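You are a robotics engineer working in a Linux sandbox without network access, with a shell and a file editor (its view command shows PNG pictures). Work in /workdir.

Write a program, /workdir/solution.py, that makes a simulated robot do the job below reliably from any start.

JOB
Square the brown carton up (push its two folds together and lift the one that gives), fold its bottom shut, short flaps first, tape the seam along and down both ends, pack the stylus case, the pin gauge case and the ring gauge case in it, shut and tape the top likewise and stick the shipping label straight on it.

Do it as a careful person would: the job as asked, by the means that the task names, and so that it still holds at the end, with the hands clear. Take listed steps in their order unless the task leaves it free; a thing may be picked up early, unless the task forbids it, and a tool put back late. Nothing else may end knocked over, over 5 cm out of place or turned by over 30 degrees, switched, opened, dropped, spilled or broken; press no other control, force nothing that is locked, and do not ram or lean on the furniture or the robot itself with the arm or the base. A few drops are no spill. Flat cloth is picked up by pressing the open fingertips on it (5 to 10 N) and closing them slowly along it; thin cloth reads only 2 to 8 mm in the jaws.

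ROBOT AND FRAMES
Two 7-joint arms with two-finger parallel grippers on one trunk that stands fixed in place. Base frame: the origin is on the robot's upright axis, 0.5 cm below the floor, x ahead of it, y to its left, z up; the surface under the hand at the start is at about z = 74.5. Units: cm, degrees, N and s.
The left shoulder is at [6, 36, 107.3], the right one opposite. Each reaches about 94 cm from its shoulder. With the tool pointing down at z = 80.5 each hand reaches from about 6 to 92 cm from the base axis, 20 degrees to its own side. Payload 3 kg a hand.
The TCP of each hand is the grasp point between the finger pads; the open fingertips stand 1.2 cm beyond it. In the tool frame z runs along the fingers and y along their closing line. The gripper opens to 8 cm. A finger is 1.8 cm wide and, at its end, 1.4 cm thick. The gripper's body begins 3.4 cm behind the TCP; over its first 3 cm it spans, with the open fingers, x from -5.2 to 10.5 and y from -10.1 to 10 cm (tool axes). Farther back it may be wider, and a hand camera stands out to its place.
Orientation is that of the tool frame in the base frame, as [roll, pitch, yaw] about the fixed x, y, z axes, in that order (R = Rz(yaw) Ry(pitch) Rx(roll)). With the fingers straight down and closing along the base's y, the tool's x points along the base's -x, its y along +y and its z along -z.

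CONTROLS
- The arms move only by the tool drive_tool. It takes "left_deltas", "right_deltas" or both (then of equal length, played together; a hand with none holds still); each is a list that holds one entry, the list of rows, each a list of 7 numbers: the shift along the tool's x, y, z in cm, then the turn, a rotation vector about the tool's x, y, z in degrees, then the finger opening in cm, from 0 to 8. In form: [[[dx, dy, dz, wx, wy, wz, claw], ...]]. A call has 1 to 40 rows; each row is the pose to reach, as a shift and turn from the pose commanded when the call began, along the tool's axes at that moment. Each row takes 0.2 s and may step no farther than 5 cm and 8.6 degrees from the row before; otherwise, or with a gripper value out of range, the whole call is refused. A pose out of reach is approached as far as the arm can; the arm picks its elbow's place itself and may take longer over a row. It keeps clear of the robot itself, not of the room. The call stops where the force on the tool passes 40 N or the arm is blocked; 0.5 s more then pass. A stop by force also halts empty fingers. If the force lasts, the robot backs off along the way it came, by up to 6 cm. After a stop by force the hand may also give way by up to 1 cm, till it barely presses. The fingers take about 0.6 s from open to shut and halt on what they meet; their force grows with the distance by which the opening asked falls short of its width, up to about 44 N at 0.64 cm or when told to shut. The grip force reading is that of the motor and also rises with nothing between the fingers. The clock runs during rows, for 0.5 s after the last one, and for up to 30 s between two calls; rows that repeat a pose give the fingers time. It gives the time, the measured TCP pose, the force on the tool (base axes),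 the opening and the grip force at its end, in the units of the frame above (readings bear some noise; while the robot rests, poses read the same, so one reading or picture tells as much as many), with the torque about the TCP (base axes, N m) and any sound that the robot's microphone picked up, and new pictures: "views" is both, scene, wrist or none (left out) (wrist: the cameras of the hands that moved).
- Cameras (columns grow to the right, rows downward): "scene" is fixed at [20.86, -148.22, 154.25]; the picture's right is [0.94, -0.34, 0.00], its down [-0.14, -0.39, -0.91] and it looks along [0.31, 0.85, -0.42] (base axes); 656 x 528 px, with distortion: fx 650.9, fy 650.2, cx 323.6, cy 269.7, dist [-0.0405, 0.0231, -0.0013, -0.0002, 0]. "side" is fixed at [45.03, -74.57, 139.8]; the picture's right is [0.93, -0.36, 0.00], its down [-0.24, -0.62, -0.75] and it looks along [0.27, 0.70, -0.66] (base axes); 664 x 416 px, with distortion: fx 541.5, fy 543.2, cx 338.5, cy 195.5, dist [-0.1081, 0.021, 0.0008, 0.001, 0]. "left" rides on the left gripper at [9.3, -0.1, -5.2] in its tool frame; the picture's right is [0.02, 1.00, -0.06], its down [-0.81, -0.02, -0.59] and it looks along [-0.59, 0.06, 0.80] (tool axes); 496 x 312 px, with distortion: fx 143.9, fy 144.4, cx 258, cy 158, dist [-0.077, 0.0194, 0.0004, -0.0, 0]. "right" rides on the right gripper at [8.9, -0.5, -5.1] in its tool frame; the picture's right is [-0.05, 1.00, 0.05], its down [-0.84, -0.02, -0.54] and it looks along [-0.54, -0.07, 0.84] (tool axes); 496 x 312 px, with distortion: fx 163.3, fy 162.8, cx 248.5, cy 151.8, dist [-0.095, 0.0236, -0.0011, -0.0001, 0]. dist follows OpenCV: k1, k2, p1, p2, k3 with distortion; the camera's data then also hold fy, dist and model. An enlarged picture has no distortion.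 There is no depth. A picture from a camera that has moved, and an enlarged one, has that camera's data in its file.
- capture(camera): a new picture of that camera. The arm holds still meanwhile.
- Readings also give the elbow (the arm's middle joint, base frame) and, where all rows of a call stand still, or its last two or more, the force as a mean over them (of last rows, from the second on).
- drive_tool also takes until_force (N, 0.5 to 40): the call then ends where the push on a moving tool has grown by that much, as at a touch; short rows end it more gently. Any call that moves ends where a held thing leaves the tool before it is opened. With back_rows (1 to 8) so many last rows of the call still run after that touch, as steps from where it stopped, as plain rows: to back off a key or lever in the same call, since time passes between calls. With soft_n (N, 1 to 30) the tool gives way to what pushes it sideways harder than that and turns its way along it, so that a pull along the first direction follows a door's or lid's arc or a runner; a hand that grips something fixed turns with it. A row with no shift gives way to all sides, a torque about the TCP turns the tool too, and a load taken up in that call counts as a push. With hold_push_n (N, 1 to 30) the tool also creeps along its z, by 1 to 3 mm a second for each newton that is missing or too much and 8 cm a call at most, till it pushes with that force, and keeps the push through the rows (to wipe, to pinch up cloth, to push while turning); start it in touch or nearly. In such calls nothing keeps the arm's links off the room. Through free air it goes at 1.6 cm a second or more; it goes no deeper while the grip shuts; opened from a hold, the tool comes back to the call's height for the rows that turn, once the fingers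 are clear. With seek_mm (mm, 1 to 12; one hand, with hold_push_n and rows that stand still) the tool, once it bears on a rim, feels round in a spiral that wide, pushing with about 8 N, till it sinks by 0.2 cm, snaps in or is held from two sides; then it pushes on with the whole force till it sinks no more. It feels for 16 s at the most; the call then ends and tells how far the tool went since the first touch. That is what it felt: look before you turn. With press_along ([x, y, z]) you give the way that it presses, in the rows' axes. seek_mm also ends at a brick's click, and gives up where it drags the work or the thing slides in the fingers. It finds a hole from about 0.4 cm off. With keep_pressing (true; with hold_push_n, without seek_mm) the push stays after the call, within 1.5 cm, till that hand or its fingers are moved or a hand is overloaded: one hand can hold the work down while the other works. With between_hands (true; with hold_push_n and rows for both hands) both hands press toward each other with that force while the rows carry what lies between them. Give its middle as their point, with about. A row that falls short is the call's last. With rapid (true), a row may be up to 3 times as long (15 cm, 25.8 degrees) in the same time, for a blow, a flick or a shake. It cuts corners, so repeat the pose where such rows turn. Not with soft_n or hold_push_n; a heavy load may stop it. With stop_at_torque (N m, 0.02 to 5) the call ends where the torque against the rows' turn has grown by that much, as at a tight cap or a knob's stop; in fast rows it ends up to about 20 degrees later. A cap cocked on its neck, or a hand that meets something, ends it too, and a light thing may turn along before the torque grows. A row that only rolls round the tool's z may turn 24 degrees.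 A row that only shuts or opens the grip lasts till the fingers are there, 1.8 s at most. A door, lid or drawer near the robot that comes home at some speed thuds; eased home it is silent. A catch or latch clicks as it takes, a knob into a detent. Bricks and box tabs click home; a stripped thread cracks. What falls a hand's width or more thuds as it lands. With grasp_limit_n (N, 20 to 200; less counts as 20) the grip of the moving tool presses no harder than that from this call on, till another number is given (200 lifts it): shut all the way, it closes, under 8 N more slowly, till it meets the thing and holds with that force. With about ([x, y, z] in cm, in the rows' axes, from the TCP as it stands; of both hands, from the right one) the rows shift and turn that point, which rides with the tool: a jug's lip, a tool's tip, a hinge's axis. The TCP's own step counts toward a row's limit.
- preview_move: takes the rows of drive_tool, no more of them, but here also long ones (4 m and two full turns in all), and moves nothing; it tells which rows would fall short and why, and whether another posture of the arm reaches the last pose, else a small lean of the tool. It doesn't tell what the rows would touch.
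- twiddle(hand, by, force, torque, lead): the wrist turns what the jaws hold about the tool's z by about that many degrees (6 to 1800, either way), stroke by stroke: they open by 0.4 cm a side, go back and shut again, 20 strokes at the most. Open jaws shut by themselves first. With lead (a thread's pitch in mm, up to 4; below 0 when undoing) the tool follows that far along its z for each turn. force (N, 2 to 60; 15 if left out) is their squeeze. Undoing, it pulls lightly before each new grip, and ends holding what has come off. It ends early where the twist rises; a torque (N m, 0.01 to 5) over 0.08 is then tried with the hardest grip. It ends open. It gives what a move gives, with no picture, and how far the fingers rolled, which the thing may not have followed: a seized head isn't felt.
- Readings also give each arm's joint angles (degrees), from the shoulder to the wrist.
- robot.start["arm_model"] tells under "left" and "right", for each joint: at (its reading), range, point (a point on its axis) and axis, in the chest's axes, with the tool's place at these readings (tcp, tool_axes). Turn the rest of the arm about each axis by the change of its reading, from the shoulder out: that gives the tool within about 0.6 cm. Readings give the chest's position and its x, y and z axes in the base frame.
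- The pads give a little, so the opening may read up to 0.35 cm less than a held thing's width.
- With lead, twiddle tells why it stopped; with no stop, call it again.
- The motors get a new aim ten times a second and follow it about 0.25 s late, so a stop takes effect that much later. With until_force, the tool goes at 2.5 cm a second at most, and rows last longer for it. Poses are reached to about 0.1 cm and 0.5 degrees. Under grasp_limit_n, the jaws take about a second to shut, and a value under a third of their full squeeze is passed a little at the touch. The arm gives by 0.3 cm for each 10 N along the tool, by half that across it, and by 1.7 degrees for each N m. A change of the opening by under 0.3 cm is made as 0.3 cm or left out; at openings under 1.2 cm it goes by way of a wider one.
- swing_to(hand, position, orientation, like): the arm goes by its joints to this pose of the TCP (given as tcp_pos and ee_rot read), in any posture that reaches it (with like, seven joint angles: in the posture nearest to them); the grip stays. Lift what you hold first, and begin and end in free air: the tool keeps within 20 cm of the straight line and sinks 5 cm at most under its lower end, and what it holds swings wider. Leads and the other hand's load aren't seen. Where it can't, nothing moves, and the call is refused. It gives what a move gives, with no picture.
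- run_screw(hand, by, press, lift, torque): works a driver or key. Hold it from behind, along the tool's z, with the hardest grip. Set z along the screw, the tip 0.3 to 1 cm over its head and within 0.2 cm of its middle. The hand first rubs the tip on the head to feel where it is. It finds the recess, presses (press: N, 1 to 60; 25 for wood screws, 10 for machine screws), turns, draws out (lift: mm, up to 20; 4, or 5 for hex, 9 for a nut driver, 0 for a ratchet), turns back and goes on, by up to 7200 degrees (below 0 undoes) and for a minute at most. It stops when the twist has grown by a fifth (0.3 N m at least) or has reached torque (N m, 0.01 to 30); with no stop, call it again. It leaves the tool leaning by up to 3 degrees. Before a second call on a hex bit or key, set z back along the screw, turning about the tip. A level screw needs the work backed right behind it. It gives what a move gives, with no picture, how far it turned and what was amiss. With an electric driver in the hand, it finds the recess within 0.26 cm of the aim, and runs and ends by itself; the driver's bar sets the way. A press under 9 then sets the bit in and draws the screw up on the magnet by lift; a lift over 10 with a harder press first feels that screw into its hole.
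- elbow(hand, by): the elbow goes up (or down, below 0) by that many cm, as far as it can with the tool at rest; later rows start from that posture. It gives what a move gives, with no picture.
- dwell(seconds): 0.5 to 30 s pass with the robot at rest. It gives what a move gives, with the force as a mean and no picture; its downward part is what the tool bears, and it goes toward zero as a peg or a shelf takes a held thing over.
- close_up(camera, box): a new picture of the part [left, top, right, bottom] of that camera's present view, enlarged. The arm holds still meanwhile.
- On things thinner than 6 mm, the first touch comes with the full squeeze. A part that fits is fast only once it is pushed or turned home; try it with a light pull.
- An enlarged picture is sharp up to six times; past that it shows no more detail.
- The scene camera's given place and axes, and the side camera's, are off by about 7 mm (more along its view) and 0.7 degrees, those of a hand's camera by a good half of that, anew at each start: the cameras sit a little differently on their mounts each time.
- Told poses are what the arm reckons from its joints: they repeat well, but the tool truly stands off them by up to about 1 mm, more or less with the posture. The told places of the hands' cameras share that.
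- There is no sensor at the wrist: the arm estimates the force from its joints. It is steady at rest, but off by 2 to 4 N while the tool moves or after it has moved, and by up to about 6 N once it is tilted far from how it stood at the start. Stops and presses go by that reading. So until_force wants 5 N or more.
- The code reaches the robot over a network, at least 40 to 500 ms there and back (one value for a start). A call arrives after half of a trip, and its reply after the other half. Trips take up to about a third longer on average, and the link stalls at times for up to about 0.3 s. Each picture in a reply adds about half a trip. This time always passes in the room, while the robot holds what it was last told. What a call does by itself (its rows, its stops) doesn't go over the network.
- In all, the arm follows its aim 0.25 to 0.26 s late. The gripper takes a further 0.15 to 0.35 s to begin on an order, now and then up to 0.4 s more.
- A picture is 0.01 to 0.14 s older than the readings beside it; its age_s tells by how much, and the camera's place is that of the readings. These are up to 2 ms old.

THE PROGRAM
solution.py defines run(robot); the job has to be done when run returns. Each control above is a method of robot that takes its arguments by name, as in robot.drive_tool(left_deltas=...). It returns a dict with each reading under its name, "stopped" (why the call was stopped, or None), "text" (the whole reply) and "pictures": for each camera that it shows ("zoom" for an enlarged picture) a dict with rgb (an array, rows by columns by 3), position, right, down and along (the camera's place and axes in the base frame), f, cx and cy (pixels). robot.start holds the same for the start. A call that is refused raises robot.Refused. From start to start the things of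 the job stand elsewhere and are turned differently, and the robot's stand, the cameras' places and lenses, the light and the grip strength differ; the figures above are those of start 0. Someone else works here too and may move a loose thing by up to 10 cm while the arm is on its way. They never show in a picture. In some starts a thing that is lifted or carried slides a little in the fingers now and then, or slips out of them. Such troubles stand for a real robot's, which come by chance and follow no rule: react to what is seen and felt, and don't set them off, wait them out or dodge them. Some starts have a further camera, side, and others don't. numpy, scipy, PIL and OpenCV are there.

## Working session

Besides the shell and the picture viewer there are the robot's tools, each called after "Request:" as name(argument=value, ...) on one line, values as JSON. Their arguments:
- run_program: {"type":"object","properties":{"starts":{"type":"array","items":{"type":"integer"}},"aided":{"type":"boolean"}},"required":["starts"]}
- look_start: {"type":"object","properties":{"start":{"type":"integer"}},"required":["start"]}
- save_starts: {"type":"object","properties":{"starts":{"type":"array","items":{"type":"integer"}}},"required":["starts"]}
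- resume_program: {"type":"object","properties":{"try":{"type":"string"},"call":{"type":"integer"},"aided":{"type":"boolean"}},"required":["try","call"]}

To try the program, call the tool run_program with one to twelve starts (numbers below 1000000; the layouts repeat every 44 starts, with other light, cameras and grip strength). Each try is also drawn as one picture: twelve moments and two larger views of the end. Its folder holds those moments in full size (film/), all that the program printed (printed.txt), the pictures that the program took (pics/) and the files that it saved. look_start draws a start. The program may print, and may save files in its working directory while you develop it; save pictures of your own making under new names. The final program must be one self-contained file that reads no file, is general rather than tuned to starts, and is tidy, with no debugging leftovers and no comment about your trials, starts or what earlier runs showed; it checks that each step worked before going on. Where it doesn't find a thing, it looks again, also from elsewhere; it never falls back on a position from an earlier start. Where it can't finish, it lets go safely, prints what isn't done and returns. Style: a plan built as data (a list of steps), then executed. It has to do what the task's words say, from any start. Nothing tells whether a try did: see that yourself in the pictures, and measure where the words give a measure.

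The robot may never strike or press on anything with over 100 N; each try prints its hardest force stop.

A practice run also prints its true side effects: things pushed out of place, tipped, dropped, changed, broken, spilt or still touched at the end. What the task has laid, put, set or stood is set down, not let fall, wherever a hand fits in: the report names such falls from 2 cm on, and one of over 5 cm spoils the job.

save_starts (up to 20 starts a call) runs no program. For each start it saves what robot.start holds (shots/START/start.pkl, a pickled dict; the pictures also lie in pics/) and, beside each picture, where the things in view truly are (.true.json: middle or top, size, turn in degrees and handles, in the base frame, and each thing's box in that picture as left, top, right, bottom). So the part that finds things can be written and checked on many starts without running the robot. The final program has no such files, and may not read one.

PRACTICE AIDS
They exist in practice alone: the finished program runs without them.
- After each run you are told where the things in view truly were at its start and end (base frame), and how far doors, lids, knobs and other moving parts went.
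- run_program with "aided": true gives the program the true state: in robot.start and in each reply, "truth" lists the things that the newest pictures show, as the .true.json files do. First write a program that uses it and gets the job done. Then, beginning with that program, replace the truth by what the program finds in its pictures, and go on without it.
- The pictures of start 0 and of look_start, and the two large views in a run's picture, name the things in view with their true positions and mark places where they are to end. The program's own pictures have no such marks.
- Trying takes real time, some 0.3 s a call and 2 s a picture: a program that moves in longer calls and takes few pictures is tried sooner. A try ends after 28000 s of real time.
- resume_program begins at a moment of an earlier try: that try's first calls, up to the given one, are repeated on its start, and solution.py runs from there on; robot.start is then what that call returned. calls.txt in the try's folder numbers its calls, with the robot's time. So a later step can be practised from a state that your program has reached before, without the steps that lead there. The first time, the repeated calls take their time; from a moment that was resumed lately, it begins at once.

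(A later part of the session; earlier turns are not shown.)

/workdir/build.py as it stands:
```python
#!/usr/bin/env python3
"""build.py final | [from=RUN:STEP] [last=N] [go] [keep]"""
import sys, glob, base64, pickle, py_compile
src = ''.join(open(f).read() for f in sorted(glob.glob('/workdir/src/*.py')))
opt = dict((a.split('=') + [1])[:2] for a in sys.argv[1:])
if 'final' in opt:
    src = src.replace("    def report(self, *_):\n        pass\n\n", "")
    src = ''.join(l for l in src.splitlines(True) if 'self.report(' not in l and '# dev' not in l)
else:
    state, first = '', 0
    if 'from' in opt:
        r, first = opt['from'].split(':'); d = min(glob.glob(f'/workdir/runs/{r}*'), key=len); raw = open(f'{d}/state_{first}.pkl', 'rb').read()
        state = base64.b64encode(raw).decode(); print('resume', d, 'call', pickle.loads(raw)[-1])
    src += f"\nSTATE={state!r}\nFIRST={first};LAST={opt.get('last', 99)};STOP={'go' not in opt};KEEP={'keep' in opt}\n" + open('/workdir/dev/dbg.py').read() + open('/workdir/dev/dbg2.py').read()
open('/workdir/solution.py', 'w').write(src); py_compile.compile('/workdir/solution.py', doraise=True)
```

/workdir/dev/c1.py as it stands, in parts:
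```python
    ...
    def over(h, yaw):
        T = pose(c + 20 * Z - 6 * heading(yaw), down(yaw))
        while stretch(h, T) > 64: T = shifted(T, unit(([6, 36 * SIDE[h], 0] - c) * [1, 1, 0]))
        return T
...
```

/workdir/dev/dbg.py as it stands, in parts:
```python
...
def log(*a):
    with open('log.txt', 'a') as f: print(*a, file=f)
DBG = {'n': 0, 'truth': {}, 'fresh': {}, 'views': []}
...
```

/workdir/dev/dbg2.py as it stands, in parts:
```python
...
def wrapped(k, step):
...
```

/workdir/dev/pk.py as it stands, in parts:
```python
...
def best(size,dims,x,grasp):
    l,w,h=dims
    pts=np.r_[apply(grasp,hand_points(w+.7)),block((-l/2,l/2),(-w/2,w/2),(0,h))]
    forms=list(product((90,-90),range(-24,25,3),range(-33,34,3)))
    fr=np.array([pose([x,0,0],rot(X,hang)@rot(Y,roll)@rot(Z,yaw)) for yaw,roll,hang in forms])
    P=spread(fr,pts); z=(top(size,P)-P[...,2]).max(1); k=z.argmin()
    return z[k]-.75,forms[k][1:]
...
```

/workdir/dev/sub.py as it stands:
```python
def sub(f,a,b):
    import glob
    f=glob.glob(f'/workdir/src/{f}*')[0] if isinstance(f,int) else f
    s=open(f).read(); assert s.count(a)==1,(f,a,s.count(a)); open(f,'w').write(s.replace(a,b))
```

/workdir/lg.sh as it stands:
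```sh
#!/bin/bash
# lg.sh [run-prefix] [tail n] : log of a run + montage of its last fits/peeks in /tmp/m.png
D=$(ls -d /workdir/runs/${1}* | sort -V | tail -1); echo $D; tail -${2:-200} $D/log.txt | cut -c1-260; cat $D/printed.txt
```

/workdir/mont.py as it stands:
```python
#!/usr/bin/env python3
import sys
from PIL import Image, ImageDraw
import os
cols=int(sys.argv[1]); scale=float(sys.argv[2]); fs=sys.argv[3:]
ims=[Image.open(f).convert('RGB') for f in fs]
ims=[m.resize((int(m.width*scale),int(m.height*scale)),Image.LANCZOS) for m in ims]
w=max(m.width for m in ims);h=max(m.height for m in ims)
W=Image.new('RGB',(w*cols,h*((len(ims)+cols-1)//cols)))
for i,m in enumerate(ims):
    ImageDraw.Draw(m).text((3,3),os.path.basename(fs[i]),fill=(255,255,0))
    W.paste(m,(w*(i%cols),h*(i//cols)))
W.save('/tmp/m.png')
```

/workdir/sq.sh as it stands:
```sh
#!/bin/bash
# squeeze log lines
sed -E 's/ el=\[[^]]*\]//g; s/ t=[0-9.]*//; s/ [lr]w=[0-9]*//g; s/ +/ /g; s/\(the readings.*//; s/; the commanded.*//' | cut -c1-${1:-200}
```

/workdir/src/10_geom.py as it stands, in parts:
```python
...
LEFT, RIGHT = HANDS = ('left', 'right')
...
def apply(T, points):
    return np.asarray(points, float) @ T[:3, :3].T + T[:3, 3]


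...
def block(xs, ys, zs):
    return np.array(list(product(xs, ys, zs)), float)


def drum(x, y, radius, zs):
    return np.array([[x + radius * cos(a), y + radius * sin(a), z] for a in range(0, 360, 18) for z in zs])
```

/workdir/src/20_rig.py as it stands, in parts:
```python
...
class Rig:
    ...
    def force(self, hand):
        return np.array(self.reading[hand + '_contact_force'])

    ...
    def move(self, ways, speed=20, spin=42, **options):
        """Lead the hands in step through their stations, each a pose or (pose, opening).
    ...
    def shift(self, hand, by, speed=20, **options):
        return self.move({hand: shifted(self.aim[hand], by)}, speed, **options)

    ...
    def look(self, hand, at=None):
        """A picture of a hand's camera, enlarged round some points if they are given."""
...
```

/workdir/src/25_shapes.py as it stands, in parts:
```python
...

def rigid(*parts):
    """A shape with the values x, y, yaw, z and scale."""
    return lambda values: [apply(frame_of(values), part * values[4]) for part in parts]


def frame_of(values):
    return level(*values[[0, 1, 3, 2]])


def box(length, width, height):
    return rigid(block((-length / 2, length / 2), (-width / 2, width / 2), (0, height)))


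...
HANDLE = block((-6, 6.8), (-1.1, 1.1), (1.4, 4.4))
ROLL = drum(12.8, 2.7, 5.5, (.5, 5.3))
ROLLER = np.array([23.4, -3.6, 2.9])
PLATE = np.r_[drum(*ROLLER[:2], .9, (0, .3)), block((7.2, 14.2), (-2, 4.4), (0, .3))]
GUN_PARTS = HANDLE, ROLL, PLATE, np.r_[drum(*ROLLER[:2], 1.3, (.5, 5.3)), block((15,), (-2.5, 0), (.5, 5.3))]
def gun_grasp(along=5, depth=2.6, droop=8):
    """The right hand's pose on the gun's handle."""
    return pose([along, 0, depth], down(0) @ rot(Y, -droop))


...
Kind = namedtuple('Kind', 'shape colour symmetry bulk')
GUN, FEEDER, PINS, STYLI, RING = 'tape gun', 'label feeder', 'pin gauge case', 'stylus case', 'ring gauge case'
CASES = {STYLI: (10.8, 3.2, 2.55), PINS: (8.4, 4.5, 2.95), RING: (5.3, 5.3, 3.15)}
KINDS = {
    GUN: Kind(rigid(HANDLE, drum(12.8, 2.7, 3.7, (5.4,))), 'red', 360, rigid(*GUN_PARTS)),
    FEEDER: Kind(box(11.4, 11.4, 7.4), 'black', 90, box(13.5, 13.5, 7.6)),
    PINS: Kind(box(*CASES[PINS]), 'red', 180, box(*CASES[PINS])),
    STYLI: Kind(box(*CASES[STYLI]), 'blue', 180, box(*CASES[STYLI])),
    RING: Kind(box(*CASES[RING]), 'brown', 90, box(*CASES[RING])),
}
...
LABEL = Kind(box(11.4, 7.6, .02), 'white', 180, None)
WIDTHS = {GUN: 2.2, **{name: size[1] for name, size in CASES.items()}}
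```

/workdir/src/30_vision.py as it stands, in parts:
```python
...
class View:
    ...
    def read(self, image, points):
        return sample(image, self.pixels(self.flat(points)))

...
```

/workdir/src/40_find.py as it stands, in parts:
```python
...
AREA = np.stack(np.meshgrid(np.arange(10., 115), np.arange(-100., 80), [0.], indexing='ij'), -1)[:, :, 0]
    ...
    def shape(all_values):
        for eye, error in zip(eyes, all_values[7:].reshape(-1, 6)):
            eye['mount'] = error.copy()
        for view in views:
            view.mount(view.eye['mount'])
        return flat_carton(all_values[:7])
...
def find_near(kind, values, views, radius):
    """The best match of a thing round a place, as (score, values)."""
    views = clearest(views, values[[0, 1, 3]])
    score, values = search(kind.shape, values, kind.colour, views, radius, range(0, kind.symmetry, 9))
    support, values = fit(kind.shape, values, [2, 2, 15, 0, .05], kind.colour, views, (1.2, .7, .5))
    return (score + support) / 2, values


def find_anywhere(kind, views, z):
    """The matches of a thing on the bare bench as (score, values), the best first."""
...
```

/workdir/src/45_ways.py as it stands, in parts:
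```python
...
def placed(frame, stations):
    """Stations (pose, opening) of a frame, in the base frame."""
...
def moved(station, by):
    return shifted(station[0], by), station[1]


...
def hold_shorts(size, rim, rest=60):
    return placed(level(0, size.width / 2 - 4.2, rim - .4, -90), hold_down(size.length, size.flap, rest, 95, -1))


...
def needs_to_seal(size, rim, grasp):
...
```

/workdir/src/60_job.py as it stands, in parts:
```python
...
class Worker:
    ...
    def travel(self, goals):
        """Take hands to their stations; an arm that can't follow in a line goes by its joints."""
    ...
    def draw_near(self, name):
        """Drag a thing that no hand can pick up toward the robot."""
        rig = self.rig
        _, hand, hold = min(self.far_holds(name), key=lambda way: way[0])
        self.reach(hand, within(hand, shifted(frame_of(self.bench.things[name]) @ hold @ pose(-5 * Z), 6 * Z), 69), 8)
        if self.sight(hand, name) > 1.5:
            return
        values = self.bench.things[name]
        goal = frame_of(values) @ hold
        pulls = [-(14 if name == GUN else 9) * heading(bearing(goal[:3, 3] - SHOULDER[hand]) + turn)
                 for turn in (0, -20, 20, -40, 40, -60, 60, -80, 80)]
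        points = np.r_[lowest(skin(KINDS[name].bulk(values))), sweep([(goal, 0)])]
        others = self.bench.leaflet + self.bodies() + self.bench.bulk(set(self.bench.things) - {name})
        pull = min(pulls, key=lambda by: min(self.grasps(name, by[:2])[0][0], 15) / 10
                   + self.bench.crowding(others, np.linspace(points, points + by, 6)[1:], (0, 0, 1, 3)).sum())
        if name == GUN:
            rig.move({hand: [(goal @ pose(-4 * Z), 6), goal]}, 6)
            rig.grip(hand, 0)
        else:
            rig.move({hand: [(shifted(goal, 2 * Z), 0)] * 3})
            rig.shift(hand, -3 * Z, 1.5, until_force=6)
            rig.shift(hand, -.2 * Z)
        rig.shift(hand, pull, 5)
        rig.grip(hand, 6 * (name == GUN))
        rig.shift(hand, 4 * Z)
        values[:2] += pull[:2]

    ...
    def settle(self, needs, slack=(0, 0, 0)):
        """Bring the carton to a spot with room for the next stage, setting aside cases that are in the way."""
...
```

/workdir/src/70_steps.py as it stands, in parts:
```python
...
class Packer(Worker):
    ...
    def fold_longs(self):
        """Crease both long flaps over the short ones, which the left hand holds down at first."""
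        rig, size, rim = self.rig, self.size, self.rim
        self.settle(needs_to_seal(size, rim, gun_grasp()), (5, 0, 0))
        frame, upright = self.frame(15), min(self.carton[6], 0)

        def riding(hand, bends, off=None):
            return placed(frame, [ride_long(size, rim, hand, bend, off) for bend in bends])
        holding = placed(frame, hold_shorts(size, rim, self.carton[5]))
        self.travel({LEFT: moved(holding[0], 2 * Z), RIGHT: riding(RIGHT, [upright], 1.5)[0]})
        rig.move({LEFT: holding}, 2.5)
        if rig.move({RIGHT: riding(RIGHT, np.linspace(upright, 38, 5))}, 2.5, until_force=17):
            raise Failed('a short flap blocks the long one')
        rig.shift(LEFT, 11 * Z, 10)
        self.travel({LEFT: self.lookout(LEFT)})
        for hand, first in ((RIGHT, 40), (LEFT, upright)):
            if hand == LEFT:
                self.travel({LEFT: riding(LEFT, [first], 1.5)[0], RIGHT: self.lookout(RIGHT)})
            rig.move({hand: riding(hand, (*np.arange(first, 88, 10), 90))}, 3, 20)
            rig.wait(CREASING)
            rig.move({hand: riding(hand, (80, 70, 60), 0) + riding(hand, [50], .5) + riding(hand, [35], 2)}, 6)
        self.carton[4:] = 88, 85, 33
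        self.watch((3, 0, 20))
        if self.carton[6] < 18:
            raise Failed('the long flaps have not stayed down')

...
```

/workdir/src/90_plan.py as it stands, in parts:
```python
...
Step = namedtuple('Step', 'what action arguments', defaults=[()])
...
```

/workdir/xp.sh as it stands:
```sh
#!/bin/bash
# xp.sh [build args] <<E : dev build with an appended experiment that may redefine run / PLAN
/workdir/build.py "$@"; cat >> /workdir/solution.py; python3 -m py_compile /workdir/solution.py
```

```bash
cd /workdir && python3 - <<'E'
exec(open('dev/sub.py').read())
sub(70,"""        if rig.move({RIGHT: riding(RIGHT, np.linspace(upright, 38, 5))}, 2.5, until_force=17):
""","""        rig.move({RIGHT: riding(RIGHT, np.linspace(upright, 38, 5))}, 3)
        if np.linalg.norm(rig.force(RIGHT)) > 19:
""")
sub(60,"rig.shift(hand, -3 * Z, 1.5, until_force=6)","rig.shift(hand, -3 * Z, .7, until_force=6)")
E
./xp.sh from=110_start12:6 <<'E'
def fn(self):
    rig,size,rim=self.rig,self.size,self.rim
    self.settle(needs_to_seal(size, rim, gun_grasp()), (5, 0, 0))
    frame=self.frame(15); log(size, self.carton)
    holding = placed(frame, hold_shorts(size, rim, 62))
    self.travel({LEFT: moved(holding[0], 2 * Z)})
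    rig.look(RIGHT)
    for st in [moved(holding[0], Z),moved(holding[0], .5*Z)]+holding[:6:2]+holding[6::4]:
        rig.move({LEFT: st},2.5); log('    ',DBG['truth']['brown carton inside']['top'])
PLAN=[wrapped(6, Step('x', fn))]
E
```

```text
resume /workdir/runs/110_start12 call 129
```

```bash
cd /workdir && grep -A22 -B4 -m1 'left the tool' runs/110_start2/log.txt | sed -E 's/ [bflr][bt]=-?[0-9]*//g' | ./sq.sh 170;  echo; grep -A22 -B3 -m1 'left the tool' runs/110_start21/log.txt | sed -E 's/ [bflr][bt]=-?[0-9]*//g'| ./sq.sh 170
```

```text
#223 l:[37.4 51.3 81 ] e=0.11 F=[ 0 -0 -0] g=6.2 
#224 l:[37.4 51.4 77 ] e=0.17 F=[-1 0 -1] g=6.2 
#225 l:[37.4 51.4 77 ] e=0.16 F=[-1 -0 -1] g=3.4 
#226 l:[37.4 51.3 83.1] e=0.19 F=[-0 -0 -0] g=3.4 
#227 l:[38.3 48.8 91.4] e=53.10 F=[ 0 -0 -0] g=0.0 heard: thud | stopped in row 5 (left hand): the held thing left the tool
!! Failed('stopped in row 5 (left hand): the held thing left the tool
#230 l:[38.3 48.7 91.4] e=0.01 F=[-0 -0 -0] g=3.0 r:[ 39.8 -34.2 114.7] e=0.09 F=[ 0 2 -1] g=3.0 
#231 l:[38.3 48.7 96.5] e=0.07 F=[ 1 -0 -1] g=3.0 r:[ 39.1 -34.6 119.6] e=0.08 F=[-1 0 0] g=3.0 
#232 l:[ 39.7 21.8 114.8] e=0.06 F=[-1 -0 -1] g=0.0 r:[ 39.7 -34.2 114.8] e=0.05 F=[-1 1 1] g=0.0 
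 carton 0.73 57.67 -6.22 131.73 74.79 89.89 -83.91 -83.85 | true [57.7, -6.1, 75.6] -49.0
#235 l:[ 38 20 119] e=0.07 F=[-0 -0 -1] g=0.0 r:[ 38 -28 118.9] e=0.12 F=[0 1 1] g=0.0 
#238 l:[ 38 20 119.1] e=0.08 F=[-0 1 -1] g=0.0 r:[ 38 -28.1 119 ] e=0.09 F=[-1 2 0] g=0.0 
 stylus case rival 0.59 85.75 12.63 79.27 74.79 1.09 
 stylus case rival 0.46 55.58 -91.19 168.80 74.79 1.01 
 stylus case rival 0.33 66.51 -106.02 87.45 74.79 1.02 
 stylus case 1.00 85.75 12.63 79.27 74.79 1.09 | true [40.4, 52.1, 76.2] 14.0 
== 11 pack the stylus case (call 246)
#247 l:[83.4 13.3 89.3] e=0.04 F=[-2 0 -1] g=8.0 r:[ 39.7 -34.2 114.8] e=0.04 F=[-1 2 -0] g=0.0 
 stylus case 0.38 84.68 13.33 80.13 74.79 1.09 | true [40.4, 52.1, 76.2] 14.0 
#249 l:[ 38 20.1 119 ] e=0.09 F=[1 0 0] g=0.0 r:[ 37.9 -28 118.9] e=0.13 F=[ 0 0 -0] g=0.0 
#252 l:[ 38 19.9 119 ] e=0.08 F=[-1 0 -1] g=0.0 r:[ 38 -28 118.9] e=0.09 F=[0 1 1] g=0.0 
 stylus case rival 0.60 51.82 -93.85 69.69 74.79 0.94 
 stylus case rival 0.55 56.52 -91.21 169.23 74.79 0.94 
 stylus case rival 0.37 66.58 -106.02 86.96 74.79 1.02 
 stylus case 1.01 51.82 -93.85 69.69 74.79 0.94 | true [40.4, 52.1, 76.2] 14.0 
#261 r:[ 51 -96 85.9] e=0.15 F=[-1 1 -0] g=8.0 l:[ 39.7 21.8 114.8] e=0.05 F=[-1 1 1] g=0.0 
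 stylus case 0.35 51.26 -95.14 68.57 74.79 0.98 | true [40.4, 52.1, 76.2] 14.0 

#224 r:[ 55.7 -10.2 119.6] e=0.05 F=[-1 2 -2] g=2.2 
#225 l:[53.1 10.1 97.9] e=0.22 F=[1 1 0] g=7.0 
== 8 put the tape gun back (call 225)
#226 r:[ 56.8 -36 115.7] e=50.49 F=[-1 0 1] g=0.0 l:[ 46.7 18.2 106.8] e=15.86 F=[ 3 -1 -0] g=0.0 heard: thud | stopped in row 13 (right hand): the held thing left the to
!! Failed('stopped in row 13 (right hand): the held thing left the tool
#228 l:[ 46.7 18.2 106.8] e=0.02 F=[ 3 -1 0] g=3.0 r:[ 56.8 -36 115.7] e=0.01 F=[-1 0 1] g=3.0 
#229 l:[ 47.3 19.9 111.2] e=0.04 F=[ 1 -0 0] g=3.0 r:[ 57.7 -38.1 119.7] e=0.05 F=[-0 1 0] g=3.0 
#230 l:[ 38 29.4 113.9] e=0.07 F=[-2 -1 0] g=0.0 r:[ 38 -26.6 113.9] e=0.06 F=[-1 -0 2] g=0.0 
 carton 0.64 52.00 1.60 1.05 73.95 89.59 85.00 59.45 | true [51.9, 1.7, 90.5] 1.0 
#233 l:[ 38 20 119] e=0.03 F=[ 1 -2 -1] g=0.0 r:[ 38 -28 119] e=0.03 F=[-1 1 0] g=0.0 
#236 l:[ 38 20.1 119 ] e=0.09 F=[ 1 -1 1] g=0.0 r:[ 38 -28 119] e=0.04 F=[1 1 1] g=0.0 
 tape gun 0.30 71.57 -18.48 273.08 73.95 0.98 
== 8 put the tape gun back (call 238)
#239 r:[ 71.8 -23 91.6] e=0.11 F=[-0 0 1] g=8.0 l:[ 38 29.6 113.9] e=0.04 F=[ 0 -3 0] g=0.0 
 tape gun 0.52 72.55 -19.66 628.35 73.95 0.94 | true [70.6, -29.2, 76.8] -92.0 
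 tape gun 0.68 72.58 -19.68 628.38 73.95 0.94 | true [70.6, -29.2, 76.8] -92.0 
#242 r:[ 72.4 -24.2 91.6] e=0.06 F=[-0 1 3] g=8.0 
 tape gun 0.54 72.61 -19.67 267.83 73.95 0.93 | true [70.6, -29.2, 76.8] -92.0 
 tape gun 0.70 72.62 -19.67 267.71 73.95 0.93 | true [70.6, -29.2, 76.8] -92.0 
#245 r:[ 72.5 -24.1 80.5] e=0.05 F=[0 1 2] g=6.0 
#246 r:[ 72.4 -24.7 76.6] e=0.04 F=[-1 1 3] g=6.0 
#247 r:[ 72.4 -24.7 76.5] e=0.04 F=[-2 1 3] g=3.9 
#248 r:[ 72.4 -24.7 76.5] e=0.04 F=[-2 1 3] g=6.0 
#249 r:[ 72.4 -23.9 81.5] e=0.06 F=[0 0 1] g=6.0 
#250 r:[ 72.4 -24.1 91.5] e=0.04 F=[0 1 0] g=8.0 
 tape gun 0.62 74.15 -20.66 441.28 73.95 0.93 | true [71.1, -29.1, 76.8] -99.0 
```

Request:
resume_program(try="110_start12", call=129, aided=true)

```text
start 12: the program ran to its end; ended at 339 s after 24 calls; force stops 1, the hardest at 40 N; side effects: parcel left bottom is still touched; parcel right bottom is still touched; picture: runs/111_start12/film.png
truly, at the start (base frame, cm): stylus case middle [65.9, -2.5, 74.4], turned 18.0 degrees; brown carton inside top [62.0, -23.7, 80.4], turned 166.0 degrees; pin gauge case middle [69.3, 20.4, 74.6], turned 74.0 degrees; ring gauge case middle [47.6, -0.4, 74.7], turned -20.0 degrees; shipping label middle [83.6, 8.4, 80.5], turned -95.0 degrees; brown carton back top flap middle [45.3, -33.0, 74.1], turned to 0.0 degrees (shut 90.0, open 0.0); brown carton right top flap middle [42.2, -31.8, 73.4], turned to -0.0 degrees (shut 90.0, open 0.0); brown carton back wall middle [47.3, -24.7, 74.1], turned to 178.0 degrees (shut 90.0, open 0.0); brown carton right wall middle [44.1, -23.9, 73.4], turned to 2.0 degrees (shut 90.0, open 0.0); brown carton front top flap middle [59.0, -36.3, 73.2], turned to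 0.0 degrees (shut 90.0, open 0.0); brown carton left top flap middle [62.3, -36.7, 73.8], turned to 0.0 degrees (shut 90.0, open 0.0); red tape gun middle [57.3, -54.5, 75.9], turned 30.0 degrees; brown carton back bottom flap middle [49.3, -16.4, 74.1], turned to 0.0 degrees (shut 90.0, open 0.0); brown carton left wall middle [64.2, -28.7, 73.8], turned to 2.0 degrees (shut 90.0, open 0.0); brown carton right bottom flap middle [46.0, -16.0, 73.4], turned to -0.0 degrees (shut 90.0, open 0.0); label feeder middle [86.2, 8.1, 76.8], turned -95.0 degrees
truly, at the end (base frame, cm): brown carton middle [57.7, 7.3, 85.1], turned -168.0 degrees; stylus case middle [52.3, 39.9, 74.4], turned 14.0 degrees; brown carton inside top [59.1, 0.2, 89.4], turned -168.0 degrees; pin gauge case middle [55.9, 56.0, 74.6], turned 164.0 degrees; ring gauge case middle [70.0, 40.0, 74.7], turned 70.0 degrees; shipping label middle [83.6, 8.4, 80.5], turned -95.0 degrees; brown carton front bottom flap middle [57.7, 7.3, 93.6], turned to -0.1 degrees (shut 90.0, open 0.0); brown carton right bottom flap middle [52.0, -1.4, 89.6], turned to 90.4 degrees (shut 90.0, open 0.0); brown carton left bottom flap middle [65.6, 1.7, 89.6], turned to 90.4 degrees (shut 90.0, open 0.0); brown carton back bottom flap middle [59.9, -7.0, 93.6], turned to -0.1 degrees (shut 90.0, open 0.0); brown carton back wall middle [59.9, -7.0, 85.1], turned to 92.8 degrees (shut 90.0, open 0.0); brown carton right wall middle [48.5, -1.9, 85.1], turned to 87.2 degrees (shut 90.0, open 0.0); brown carton left wall middle [69.1, 2.3, 85.1], turned to 87.2 degrees (shut 90.0, open 0.0); brown carton front top flap middle [57.7, 7.2, 76.5], turned to 0.7 degrees (shut 90.0, open 0.0); brown carton right top flap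 middle [48.5, -1.9, 76.9], turned to -0.0 degrees (shut 90.0, open 0.0); brown carton back top flap middle [59.9, -6.9, 76.5], turned to 0.5 degrees (shut 90.0, open 0.0)
truly, parts that move: brown carton back top flap turns from 90 (shut) to 0 (open) degrees: 0 at the start, -0.4 to 0.6 on the way, 0.5 at the end; brown carton right top flap turns from 90 (shut) to 0 (open) degrees: -0 at the start, -0 to -0 on the way, -0 at the end; brown carton back wall turns from 90 (shut) to 0 (open) degrees: 178 at the start, 45.1 to 178 on the way, 92.8 at the end; brown carton right wall turns from 90 (shut) to 0 (open) degrees: 2 at the start, 2 to 134.9 on the way, 87.2 at the end; brown carton front top flap turns from 90 (shut) to 0 (open) degrees: 0 at the start, 0 to 1.1 on the way, 0.7 at the end; brown carton left top flap turns from 90 (shut) to 0 (open) degrees: 0 at the start, 0 to 0 on the way, 0 at the end; brown carton back bottom flap turns from 90 (shut) to 0 (open) degrees: 0 at the start, -0.1 to 1.5 on the way, -0.1 at the end; brown carton left wall turns from 90 (shut) to 0 (open) degrees: 2 at the start, 2 to 134.9 on the way, 87.2 at the end
```

```bash
cd /workdir && ./lg.sh 111 30 | ./sq.sh 130 | paste - - ; ls runs/110_start21/fit_2[34]* | head -20 | tr '\n' ' '; ./mont.py 3 1 runs/110_start21/pics/234_left.png runs/110_start21/pics/235_right.png $(ls runs/110_start21/fit_24[0-4]_tape.jpg | head -2) runs/110_start2/pics/236_left.png runs/110_start2/pics/239_left.png
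```

```text
/workdir/runs/111_start12	 spot 0.48 58.14 -0.13 12.59 
Size(length=np.float64(20.759375080169235), width=np.float64(14.059375080169218), height=np.float64(9.964775027519908)) [58.14 -0.	#139 l:[57.2 2.3 96.7] e=0.26 F=[ 1 -0 -0] g=8.0 lb=62 rb=63 
#141 l:[57.2 2.4 95.7] e=0.20 F=[ 0 -1 -1] g=8.0 lb=62 rb=63 	 [58.4, 0.1, 89.4]
#142 l:[57.2 2.4 95.2] e=0.20 F=[-0 -0 2] g=8.0 lb=62 rb=63 	 [58.4, 0.1, 89.4]
#143 l:[57.2 2.4 94.7] e=0.17 F=[ 1 1 -0] g=8.0 lb=62 rb=63 	 [58.4, 0.1, 89.4]
#144 l:[57.2 2.4 94.6] e=0.21 F=[ 1 0 -0] g=8.0 lb=62 rb=63 	 [58.4, 0.1, 89.4]
#145 l:[57.3 2.4 94.6] e=0.18 F=[ 0 -1 1] g=8.0 lb=62 rb=64 	 [58.5, 0.1, 89.4]
#146 l:[57.4 2.5 94.1] e=0.20 F=[ 0 -1 -1] g=8.0 lb=64 rb=64 	 [58.5, 0.1, 89.4]
#147 l:[57.5 2.5 93.9] e=0.15 F=[ 0 -0 0] g=8.0 lb=66 rb=64 @58.7,0.2,89.4,-168 	 [58.7, 0.2, 89.4]
#148 l:[57.5 2.5 93.9] e=0.14 F=[ 0 -0 2] g=8.0 lb=66 rb=65 	 [58.7, 0.2, 89.4]
#149 l:[57.4 2.5 93.5] e=0.20 F=[ 0 -2 1] g=7.5 lb=69 rb=68 	 [58.8, 0.2, 89.4]
#150 l:[57.4 2.5 93.1] e=0.17 F=[-0 2 1] g=7.1 lb=73 rb=71 	 [58.9, 0.2, 89.4]
#151 l:[57.4 2.4 92.6] e=0.23 F=[-2 0 3] g=6.7 lb=77 rb=76 @59,0.2,89.4,-168 	 [59.0, 0.2, 89.4]
#152 l:[57.5 2.4 91.8] e=0.21 F=[-2 -0 4] g=6.3 lb=83 rb=82 	 [59.1, 0.2, 89.4]
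#153 l:[57.4 2.4 91 ] e=0.22 F=[ 1 -1 2] g=6.3 	 [59.1, 0.2, 89.4]
== end (call 153)	
runs/110_start21/fit_231_carton.jpg runs/110_start21/fit_232_carton.jpg runs/110_start21/fit_240_tape.jpg runs/110_start21/fit_241_tape.jpg runs/110_start21/fit_243_tape.jpg runs/110_start21/fit_244_tape.jpg Traceback (most recent call last):
  File "/workdir/./mont.py", line 6, in <module>
    ims=[Image.open(f).convert('RGB') for f in fs]
         ~~~~~~~~~~^^^
    fp = builtins.open(filename, "rb")
FileNotFoundError: [Errno 2] No such file or directory: 'runs/110_start21/pics/234_left.png'
```

View /tmp/m.png

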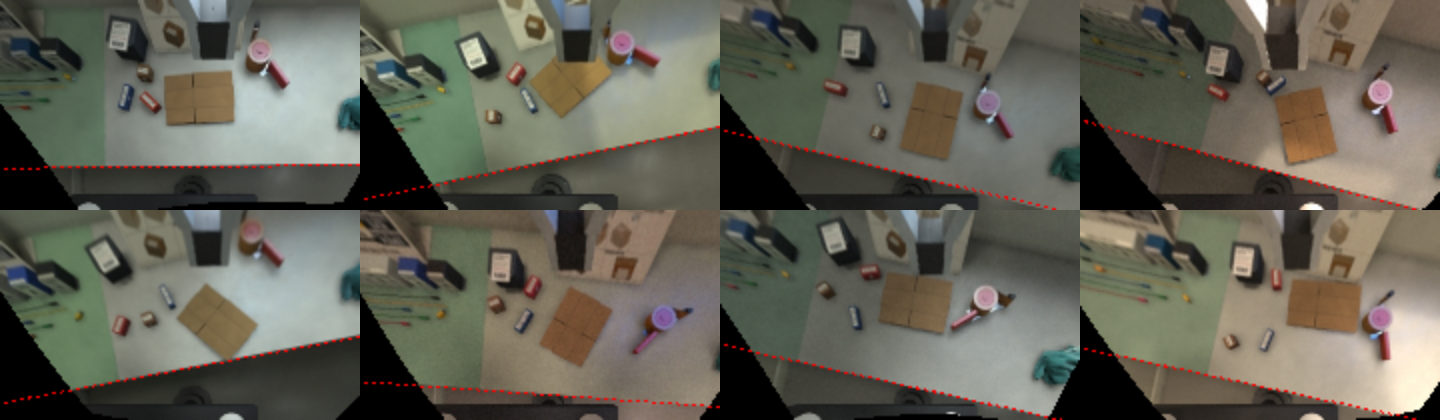

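```bash
cd /workdir && python3 - <<'E'
exec(open('dev/sub.py').read())
sub(70,"""        rig.move({LEFT: holding}, 2.5)
""","""        rig.move({RIGHT: riding(RIGHT, [upright], -.55)}, 3)
        rig.move({LEFT: holding}, 2.5)
""")
E
A=($(ls runs/110_start21/pics/2[34]*.png)); echo ${A[@]##*/}; B=($(ls runs/110_start2/pics/2[34]*.png)); echo ${B[@]##*/};  ./mont.py 3 1 $(ls runs/110_start21/pics/23[4-7]*.png | head -2) runs/110_start21/fit_24[34]_tape.jpg $(ls runs/110_start2/pics/23[6-9]*.png | head -2)
```

```text
240_left.png 241_right.png 249_left.pngls: cannot access 'runs/110_start21/pics/2[34]*.png': No such file or directory
ls: cannot access 'runs/110_start21/pics/23[4-7]*.png': No such file or directory
ls: cannot access 'runs/110_start2/pics/23[6-9]*.png': No such file or directory
```

View /tmp/m.png

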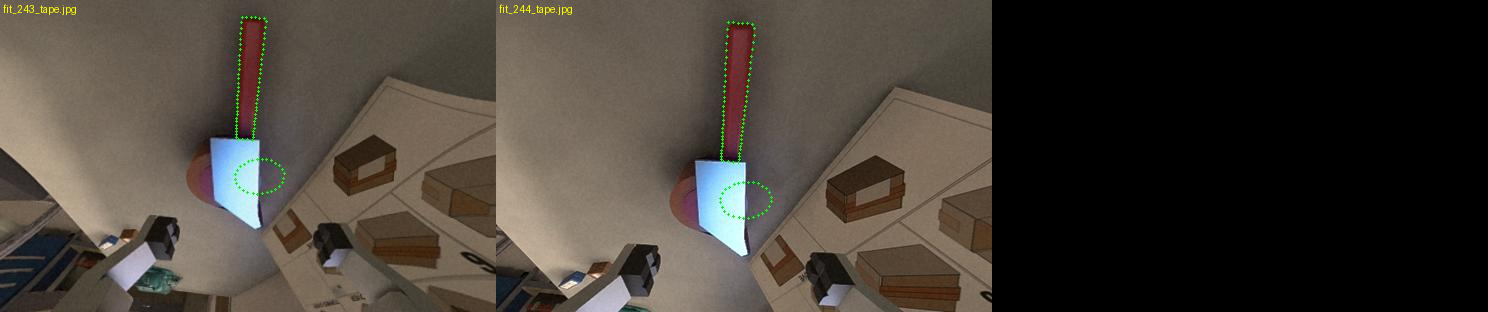

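```bash
cd /workdir && sed -n '1,/^class View/p;/^def outline/,$p' src/30_vision.py; sed -n '/^def find_near/,/^def find_edge/p' src/40_find.py; grep -h 'case\|gun' runs/110_start*/log.txt | grep -v rival | grep true | awk '{n=NF; for(i=1;i<=NF;i++) if($i ~ /^[0-9]/) break; t=$0; sub(/.*true \[/,"",t); split(t,a,/[],]/); d=sqrt(($(i+1)-a[1])^2+($(i+2)-a[2])^2); print $1, (d<2||$1=="tape"&&d<12?"ok":"BAD"), $i}' | sort | awk '{k=$1" "$2; v[k]=v[k]" "$3} END{for(k in v) print k, substr(v[k],1,90), "...", substr(v[k],length(v[k])-40)}'
```

```text
# ---------------------------------------------------------------- vision

# For each colour: how much a pixel has it, and what grows toward it at an edge (warmth, green, light).
COLOURS = {
    'card': (lambda warm, green, light: ramp(warm, .3, .5) * ramp(green, -.25, -.15), (1, 0, 0)),
    'brown': (lambda warm, green, light: ramp(warm - 2 * green, .25, .5) * ramp(green, -.3, -.2), (1, -2.5, -.8)),
    'red': (lambda warm, green, light: ramp(green, -.1, -.22), (0, -2.5, 0)),
    'blue': (lambda warm, green, light: ramp(warm, -.2, -.4) * ramp(green, .25, .15), (-1.2, 0, -.6)),
    'black': (lambda warm, green, light: ramp(light, -.8, -1.2) * ramp(abs(warm + .1), .6, .4), (0, 0, -.8)),
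    'white': (lambda warm, green, light: ramp(light, -.9, -.5) * ramp(warm, .4, .25), (-1, 0, .8)),
    'bench': (lambda warm, green, light: ramp(abs(warm + .05), .25, .17) * ramp(abs(green), .1, .05)
              * ramp(light, -1.3, -1), None),
}
GAMMA = 2.2  # edges are blurred evenly only in linear light


def sample(image, pixels, outside=0.):
    flat = pixels.reshape(-1, 2).T
    values = ndimage.map_coordinates(image, flat[::-1], order=1, cval=outside)
    return values.reshape(pixels.shape[:-1])


class View:
def outline(bodies, view):
    """Points of the bodies' outline in a view, as (corner, next corner, share), and their outward normals."""
    corners = np.concatenate(bodies)
    flat = view.flat(corners)
    first = np.cumsum([0] + [len(body) for body in bodies])
    hulls, marks = [], []
    for k, (low, high) in enumerate(zip(first, first[1:])):
        a = low + cv2.convexHull(np.float32(flat[low:high]), returnPoints=False).ravel()
        b = np.roll(a, -1)
        along = flat[b] - flat[a]
        length = np.linalg.norm(along, axis=1) + 1e-9
        hulls.append((a, b, length, along[:, ::-1] * [1, -1] / length[:, None]))
    pitch = min(np.ptp(flat, axis=0).max(), 2) / 40
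    for k, (a, b, length, normal) in enumerate(hulls):
        ends = np.cumsum(length)
        at = np.arange(pitch / 2, ends[-1], pitch)
        edge = np.searchsorted(ends, at)
        marks.append((np.full(len(at), k), a[edge], b[edge], 1 - (ends[edge] - at) / length[edge], normal[edge]))
    owner, a, b, share, normal = map(np.concatenate, zip(*marks))
    share = share[:, None]
    beside = view.flat(corners[a] + share * (corners[b] - corners[a])) + normal * pitch * .7
    keep = np.ones(len(a), bool)
    for k, (starts, _, _, normals) in enumerate(hulls):
        for probe in (beside, beside - normal * pitch * .65):
            keep &= (owner == k) | ((probe @ normals.T) > (flat[starts] * normals).sum(1)).any(1)
    return a[keep], b[keep], share[keep], normal[keep]


def trace(bodies, view, contrast, span):
    """Look for edges within span of the bodies' outline.

    Gives a function that tells how far other corners leave the outline off those edges, and the number of
    points that were in sight."""
    a, b, share, normal = outline(bodies, view)
    corners = np.concatenate(bodies)
    points = corners[a] + share * (corners[b] - corners[a])
    depth = np.maximum((points - view.place) @ view.axes[:, 2], 1)
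    step = np.maximum(span / 10 / depth, .4 / view.picture['f'])[:, None]
    start = view.flat(points)
    pixels = view.pixels(start[:, None] + (step * np.arange(-15, 16))[..., None] * normal[:, None])
    drop = ndimage.gaussian_filter1d(-sample(contrast, pixels), 1.8, order=1)[:, 4:-4] * 4.5
    crest = (drop[:, 1:-1] >= drop[:, :-2]) & (drop[:, 1:-1] > drop[:, 2:])
    worth = crest * np.tanh(drop[:, 1:-1] / .4) * (1 - .4 * np.linspace(-1, 1, 21) ** 2)
    best = 1 + worth.argmax(1)
    change = sum(ndimage.gaussian_filter1d(sample(plane, pixels), 1.5, order=1) ** 2 for plane in view.planes)
    offset, reach = best - 11., np.maximum(1.5 / view.picture['f'] / step, 2)
    for _ in range(4):
        weight = change * np.exp(-((np.arange(-15, 16) - offset[:, None]) / reach) ** 2 / 2) + 1e-9
        offset = weight @ np.arange(-15, 16) / weight.sum(1)
    sighted = sample(view.clear, pixels).min(1) > .9
    ok = sighted & (worth.max(1) > .25)
    edge = start + normal * step * offset[:, None]
    a, b, share, normal, depth, edge = (v[ok] for v in (a, b, share, normal, depth, edge))

    def misses(moved):
        return ((view.flat(moved[a] + share * (moved[b] - moved[a])) - edge) * normal).sum(1) * depth
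    return misses, sighted.sum()


def fit(shape, start, slack, colour, views, spans=(1.6, 1, .6, .4)):
    """Fit a shape's outline to its colour's edges. Slack tells how far each value may be off.

    Gives (the share of the outline that meets an edge, values)."""
    start, slack = np.array(start, float), np.array(slack, float)
    values, free = start.copy(), np.flatnonzero(slack)
    contrasts = [view.contrast(colour) for view in views]
    for span in spans:
        bodies = shape(values)
        traces = [trace(bodies, view, contrast, span) for view, contrast in zip(views, contrasts)]

        def misses(at):
            corners = np.concatenate(shape(at))
            return np.concatenate([miss(corners) for miss, _ in traces])
        miss = misses(values)
        slopes = np.column_stack([(misses(values + .01 * np.eye(len(values))[k]) - miss) / .01 for k in free])
        change = np.zeros(len(free))
        for scale in (span, span / 2, span / 4, span / 4):
            weight = 6 / (1 + ((miss + slopes @ change) / scale) ** 2) ** 2
            change = -np.linalg.solve(slopes.T * weight @ slopes + np.diag(slack[free] ** -2),
                                      slopes.T @ (weight * miss) + (values - start)[free] / slack[free] ** 2)
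        values[free] += change
    return (abs(misses(values)) < .3).sum() / max(sum(count for _, count in traces), 40), values
def find_near(kind, values, views, radius):
    """The best match of a thing round a place, as (score, values)."""
    views = clearest(views, values[[0, 1, 3]])
    score, values = search(kind.shape, values, kind.colour, views, radius, range(0, kind.symmetry, 9))
    support, values = fit(kind.shape, values, [2, 2, 15, 0, .05], kind.colour, views, (1.2, .7, .5))
    return (score + support) / 2, values


def find_anywhere(kind, views, z):
    """The matches of a thing on the bare bench as (score, values), the best first."""
    seen = np.max([view.read(view.clear, AREA + z * Z) for view in views], 0)
    bare = ndimage.gaussian_filter(overhead(views, 'bench', z), 8) / (ndimage.gaussian_filter(seen, 8) + .05)
    blobs = sum(ndimage.gaussian_filter(overhead([view], kind.colour, z + 2), 2) for view in views) * ramp(bare, 0, .4)
    peaks = blobs * (blobs == ndimage.maximum_filter(blobs, 9))
    size = np.abs(np.concatenate(kind.shape(np.array([0, 0, 0, 0, 1.])))).max()
    matches = []
    for k in np.argsort(-peaks, None)[:6]:
        score, values = find_near(kind, np.r_[AREA.reshape(-1, 3)[k], z, 1], views, max(size, 4))
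        matches.append((score * ramp(bare.flat[k], -.1, .45), values))
    return sorted(matches, key=lambda match: -match[0])


def find_edge(views, carton):
stylus ok  0.39 0.45 0.46 0.52 0.53 0.54 0.55 0.57 0.58 0.59 0.64 0.70 0.74 0.75 0.89 0.89 0.89 0.89 ... 0 1.00 1.00 1.01 1.24 1.29 1.30 1.35 1.40
tape ok  0.52 0.54 0.59 0.59 0.60 0.60 0.60 0.61 0.61 0.62 0.65 0.66 0.67 0.68 0.68 0.68 0.69 0.70 ... 4 0.88 0.93 0.94 0.95 0.95 0.96 0.98 1.00
stylus BAD  0.35 0.37 0.37 0.37 0.38 0.38 0.38 0.38 0.38 0.38 0.38 0.39 0.39 0.39 0.39 0.41 0.96 0.97 ... 9 0.99 1.00 1.00 1.00 1.00 1.00 1.01 1.02
ring ok  0.54 0.58 0.63 0.65 0.67 0.68 0.68 0.69 0.70 0.73 0.79 0.81 0.86 0.87 0.87 1.00 1.00 1.00 ... 0 1.00 1.00 1.00 1.00 1.00 1.00 1.00 1.26
pin ok  0.50 0.52 0.53 0.57 0.61 0.63 0.63 0.66 0.75 0.81 0.83 0.83 0.83 0.83 0.83 0.84 0.84 0.85 ... 0 1.00 1.00 1.00 1.00 1.00 1.00 1.00 1.00
```

```bash
cd /workdir && python3 - <<'E'
exec(open('dev/sub.py').read())
sub(25,'''def rigid(*parts):
    """A shape with the values x, y, yaw, z and scale."""
    return lambda values: [apply(frame_of(values), part * values[4]) for part in parts]
''','''def upright_at(x, y, yaw, z):
    """The values of a rigid thing: its place, its scale and whether it has fallen over."""
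    return np.array([x, y, yaw, z, 1., 0])


def rigid(upright, fallen):
    return lambda values: [apply(frame_of(values), part * values[4]) for part in (fallen if values[5] else upright)]
''')
sub(25,'''    return rigid(block((-length / 2, length / 2), (-width / 2, width / 2), (0, height)))
''','''    slab = block((-.5, .5), (-.5, .5), (0, 1))
    return rigid([slab * [length, width, height]], [slab * [length, height, width]])


def flipped(*parts):
    return [part * [1, -1, -1] + 5.3 * Z for part in parts]
''')
sub(25,"ROLLER = np.array","HUB = drum(12.8, 2.7, 3.7, (5.4,))\nROLLER = np.array")
sub(25,"""Kind(rigid(HANDLE, drum(12.8, 2.7, 3.7, (5.4,))), 'red', 360, rigid(*GUN_PARTS)),""",
"""Kind(rigid([HANDLE, HUB], flipped(HANDLE, ROLL[(ROLL[:, 1] > 4.4) & (ROLL[:, 2] < 1)])), 'red', 360,
              rigid(GUN_PARTS, flipped(*GUN_PARTS))),""")
sub(25,"'brown', 90, box","'brown', 180, box")
sub(25,"""WIDTHS = {GUN: 2.2, **{name: size[1] for name, size in CASES.items()}}
""",'''

def measures(name, values):
    """The length, width and height of a case as it lies, or those of the gun's handle."""
    return np.ptp(KINDS[name].shape(np.r_[0, 0, 0, 0, values[4:]])[0], axis=0)
''')
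sub(40,"kind.shape(np.array([0, 0, 0, 0, 1.]))","kind.shape(upright_at(0, 0, 0, 0))")
sub(40,"find_near(kind, np.r_[AREA.reshape(-1, 3)[k], z, 1], views, max(size, 4))","find_near(kind, upright_at(*AREA.reshape(-1, 3)[k], z), views, max(size, 4), fallen)")
sub(40,"def find_anywhere(kind, views, z):","def find_anywhere(kind, views, z, fallen):")
sub(40,'''def find_near(kind, values, views, radius):
    """The best match of a thing round a place, as (score, values)."""
''','''def find_near(kind, values, views, radius, fallen=False):
    """The best match of a thing round a place, as (score, values). One that has fallen may lie either way up."""
    if fallen:
        return best(find_near(kind, np.r_[values[:5], over], views, radius) for over in (0, 1))
''')
sub(30,"def sample(image",'''def best(matches):
    return max(matches, key=lambda match: match[0])


def sample(image''')
E
grep -n 'best\b' src/*.py | grep -v '"""' | cut -c1-150; grep -n 'WIDTHS\|homes\|lambda match' src/*.py | cut -c1-170; grep -n 'def drum' -A4 src/10_geom.py; grep -n 'def clearest' -A8 src/40_find.py
```

```text
src/30_vision.py:19:def best(matches):
src/30_vision.py:131:    best, i, j = np.unravel_index(scores.argmax(), scores.shape)
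src/30_vision.py:132:    turned[best][:2] += (i - steps) * cell, (j - steps) * cell
src/30_vision.py:133:    return scores.max(), turned[best]
src/30_vision.py:179:    best = 1 + worth.argmax(1)
src/30_vision.py:181:    offset, reach = best - 11., np.maximum(1.5 / view.picture['f'] / step, 2)
src/40_find.py:68:        return best(find_near(kind, np.r_[values[:5], over], views, radius) for over in (0, 1))
src/40_find.py:95:    best = -np.inf, X, 0
src/40_find.py:101:        if votes.max() > best[0]:
src/40_find.py:102:            best = votes.max(), normal, 20 + votes.argmax()
src/40_find.py:103:    return best[1:]
src/50_bench.py:82:        x, y, yaw = best = spots[few[costs.argmin()]]
src/50_bench.py:84:        return best, apply(level(x, y, self.z, yaw), room)
src/30_vision.py:20:    return max(matches, key=lambda match: match[0])
src/40_find.py:86:    return sorted(matches, key=lambda match: -match[0])
src/45_ways.py:204:    gap = min((size.length - scale * sum(WIDTHS[case] for case in CASES) - 1) / 2, 3)
src/45_ways.py:207:    x = {STYLI: end, PINS: -end, RING: scale * (WIDTHS[PINS] - WIDTHS[STYLI]) / 2}[name]
src/60_job.py:31:        self.held, self.homes = {}, {}
src/60_job.py:131:                            key=lambda match: match[0] - .01 * np.linalg.norm((match[1] - known)[:2]))
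src/60_job.py:169:        score, values = max(rivals, key=lambda match: match[0])
src/60_job.py:218:                if abs(rig.grip(hand, 0) / WIDTHS[name] - 1) < .22:
src/60_job.py:220:                    self.homes.setdefault(name, self.bench.things.pop(name))
src/60_job.py:233:        rig.grip(hand, min(WIDTHS[name] + 3, 8))
src/60_job.py:296:        self.homes[name] = self.bench.things[name].copy()
src/70_steps.py:187:                               for along, droop in product((5, 3), (2, 8, 13, 18))), key=lambda match: match[0])
src/70_steps.py:233:        self.set_down(RIGHT, self.homes[GUN])
src/70_steps.py:283:        goals = self.frame(135) @ list(berths(self.size, name, self.homes[name][4], self.held[hand].grasp))
src/70_steps.py:367:                self.bench.things[name] = np.r_[frame[:2, 3], self.homes[name][2:]]
src/70_steps.py:372:            self.set_down(hand, self.homes[name])
126:def drum(x, y, radius, zs):
127-    return np.array([[x + radius * cos(a), y + radius * sin(a), z] for a in range(0, 360, 18) for z in zs])
58:def clearest(views, place):
59-    """Of each camera's views the one that shows most of a place's surroundings."""
60-    around = place + block(range(-8, 9, 2), range(-8, 9, 2), (0, 4))
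61-    ranked = sorted(views, key=lambda view: view.read(view.clear, around).sum())
62-    return list({id(view.eye): view for view in ranked}.values())
63-
64-
65-def find_near(kind, values, views, radius, fallen=False):
66-    """The best match of a thing round a place, as (score, values). One that has fallen may lie either way up."""
```

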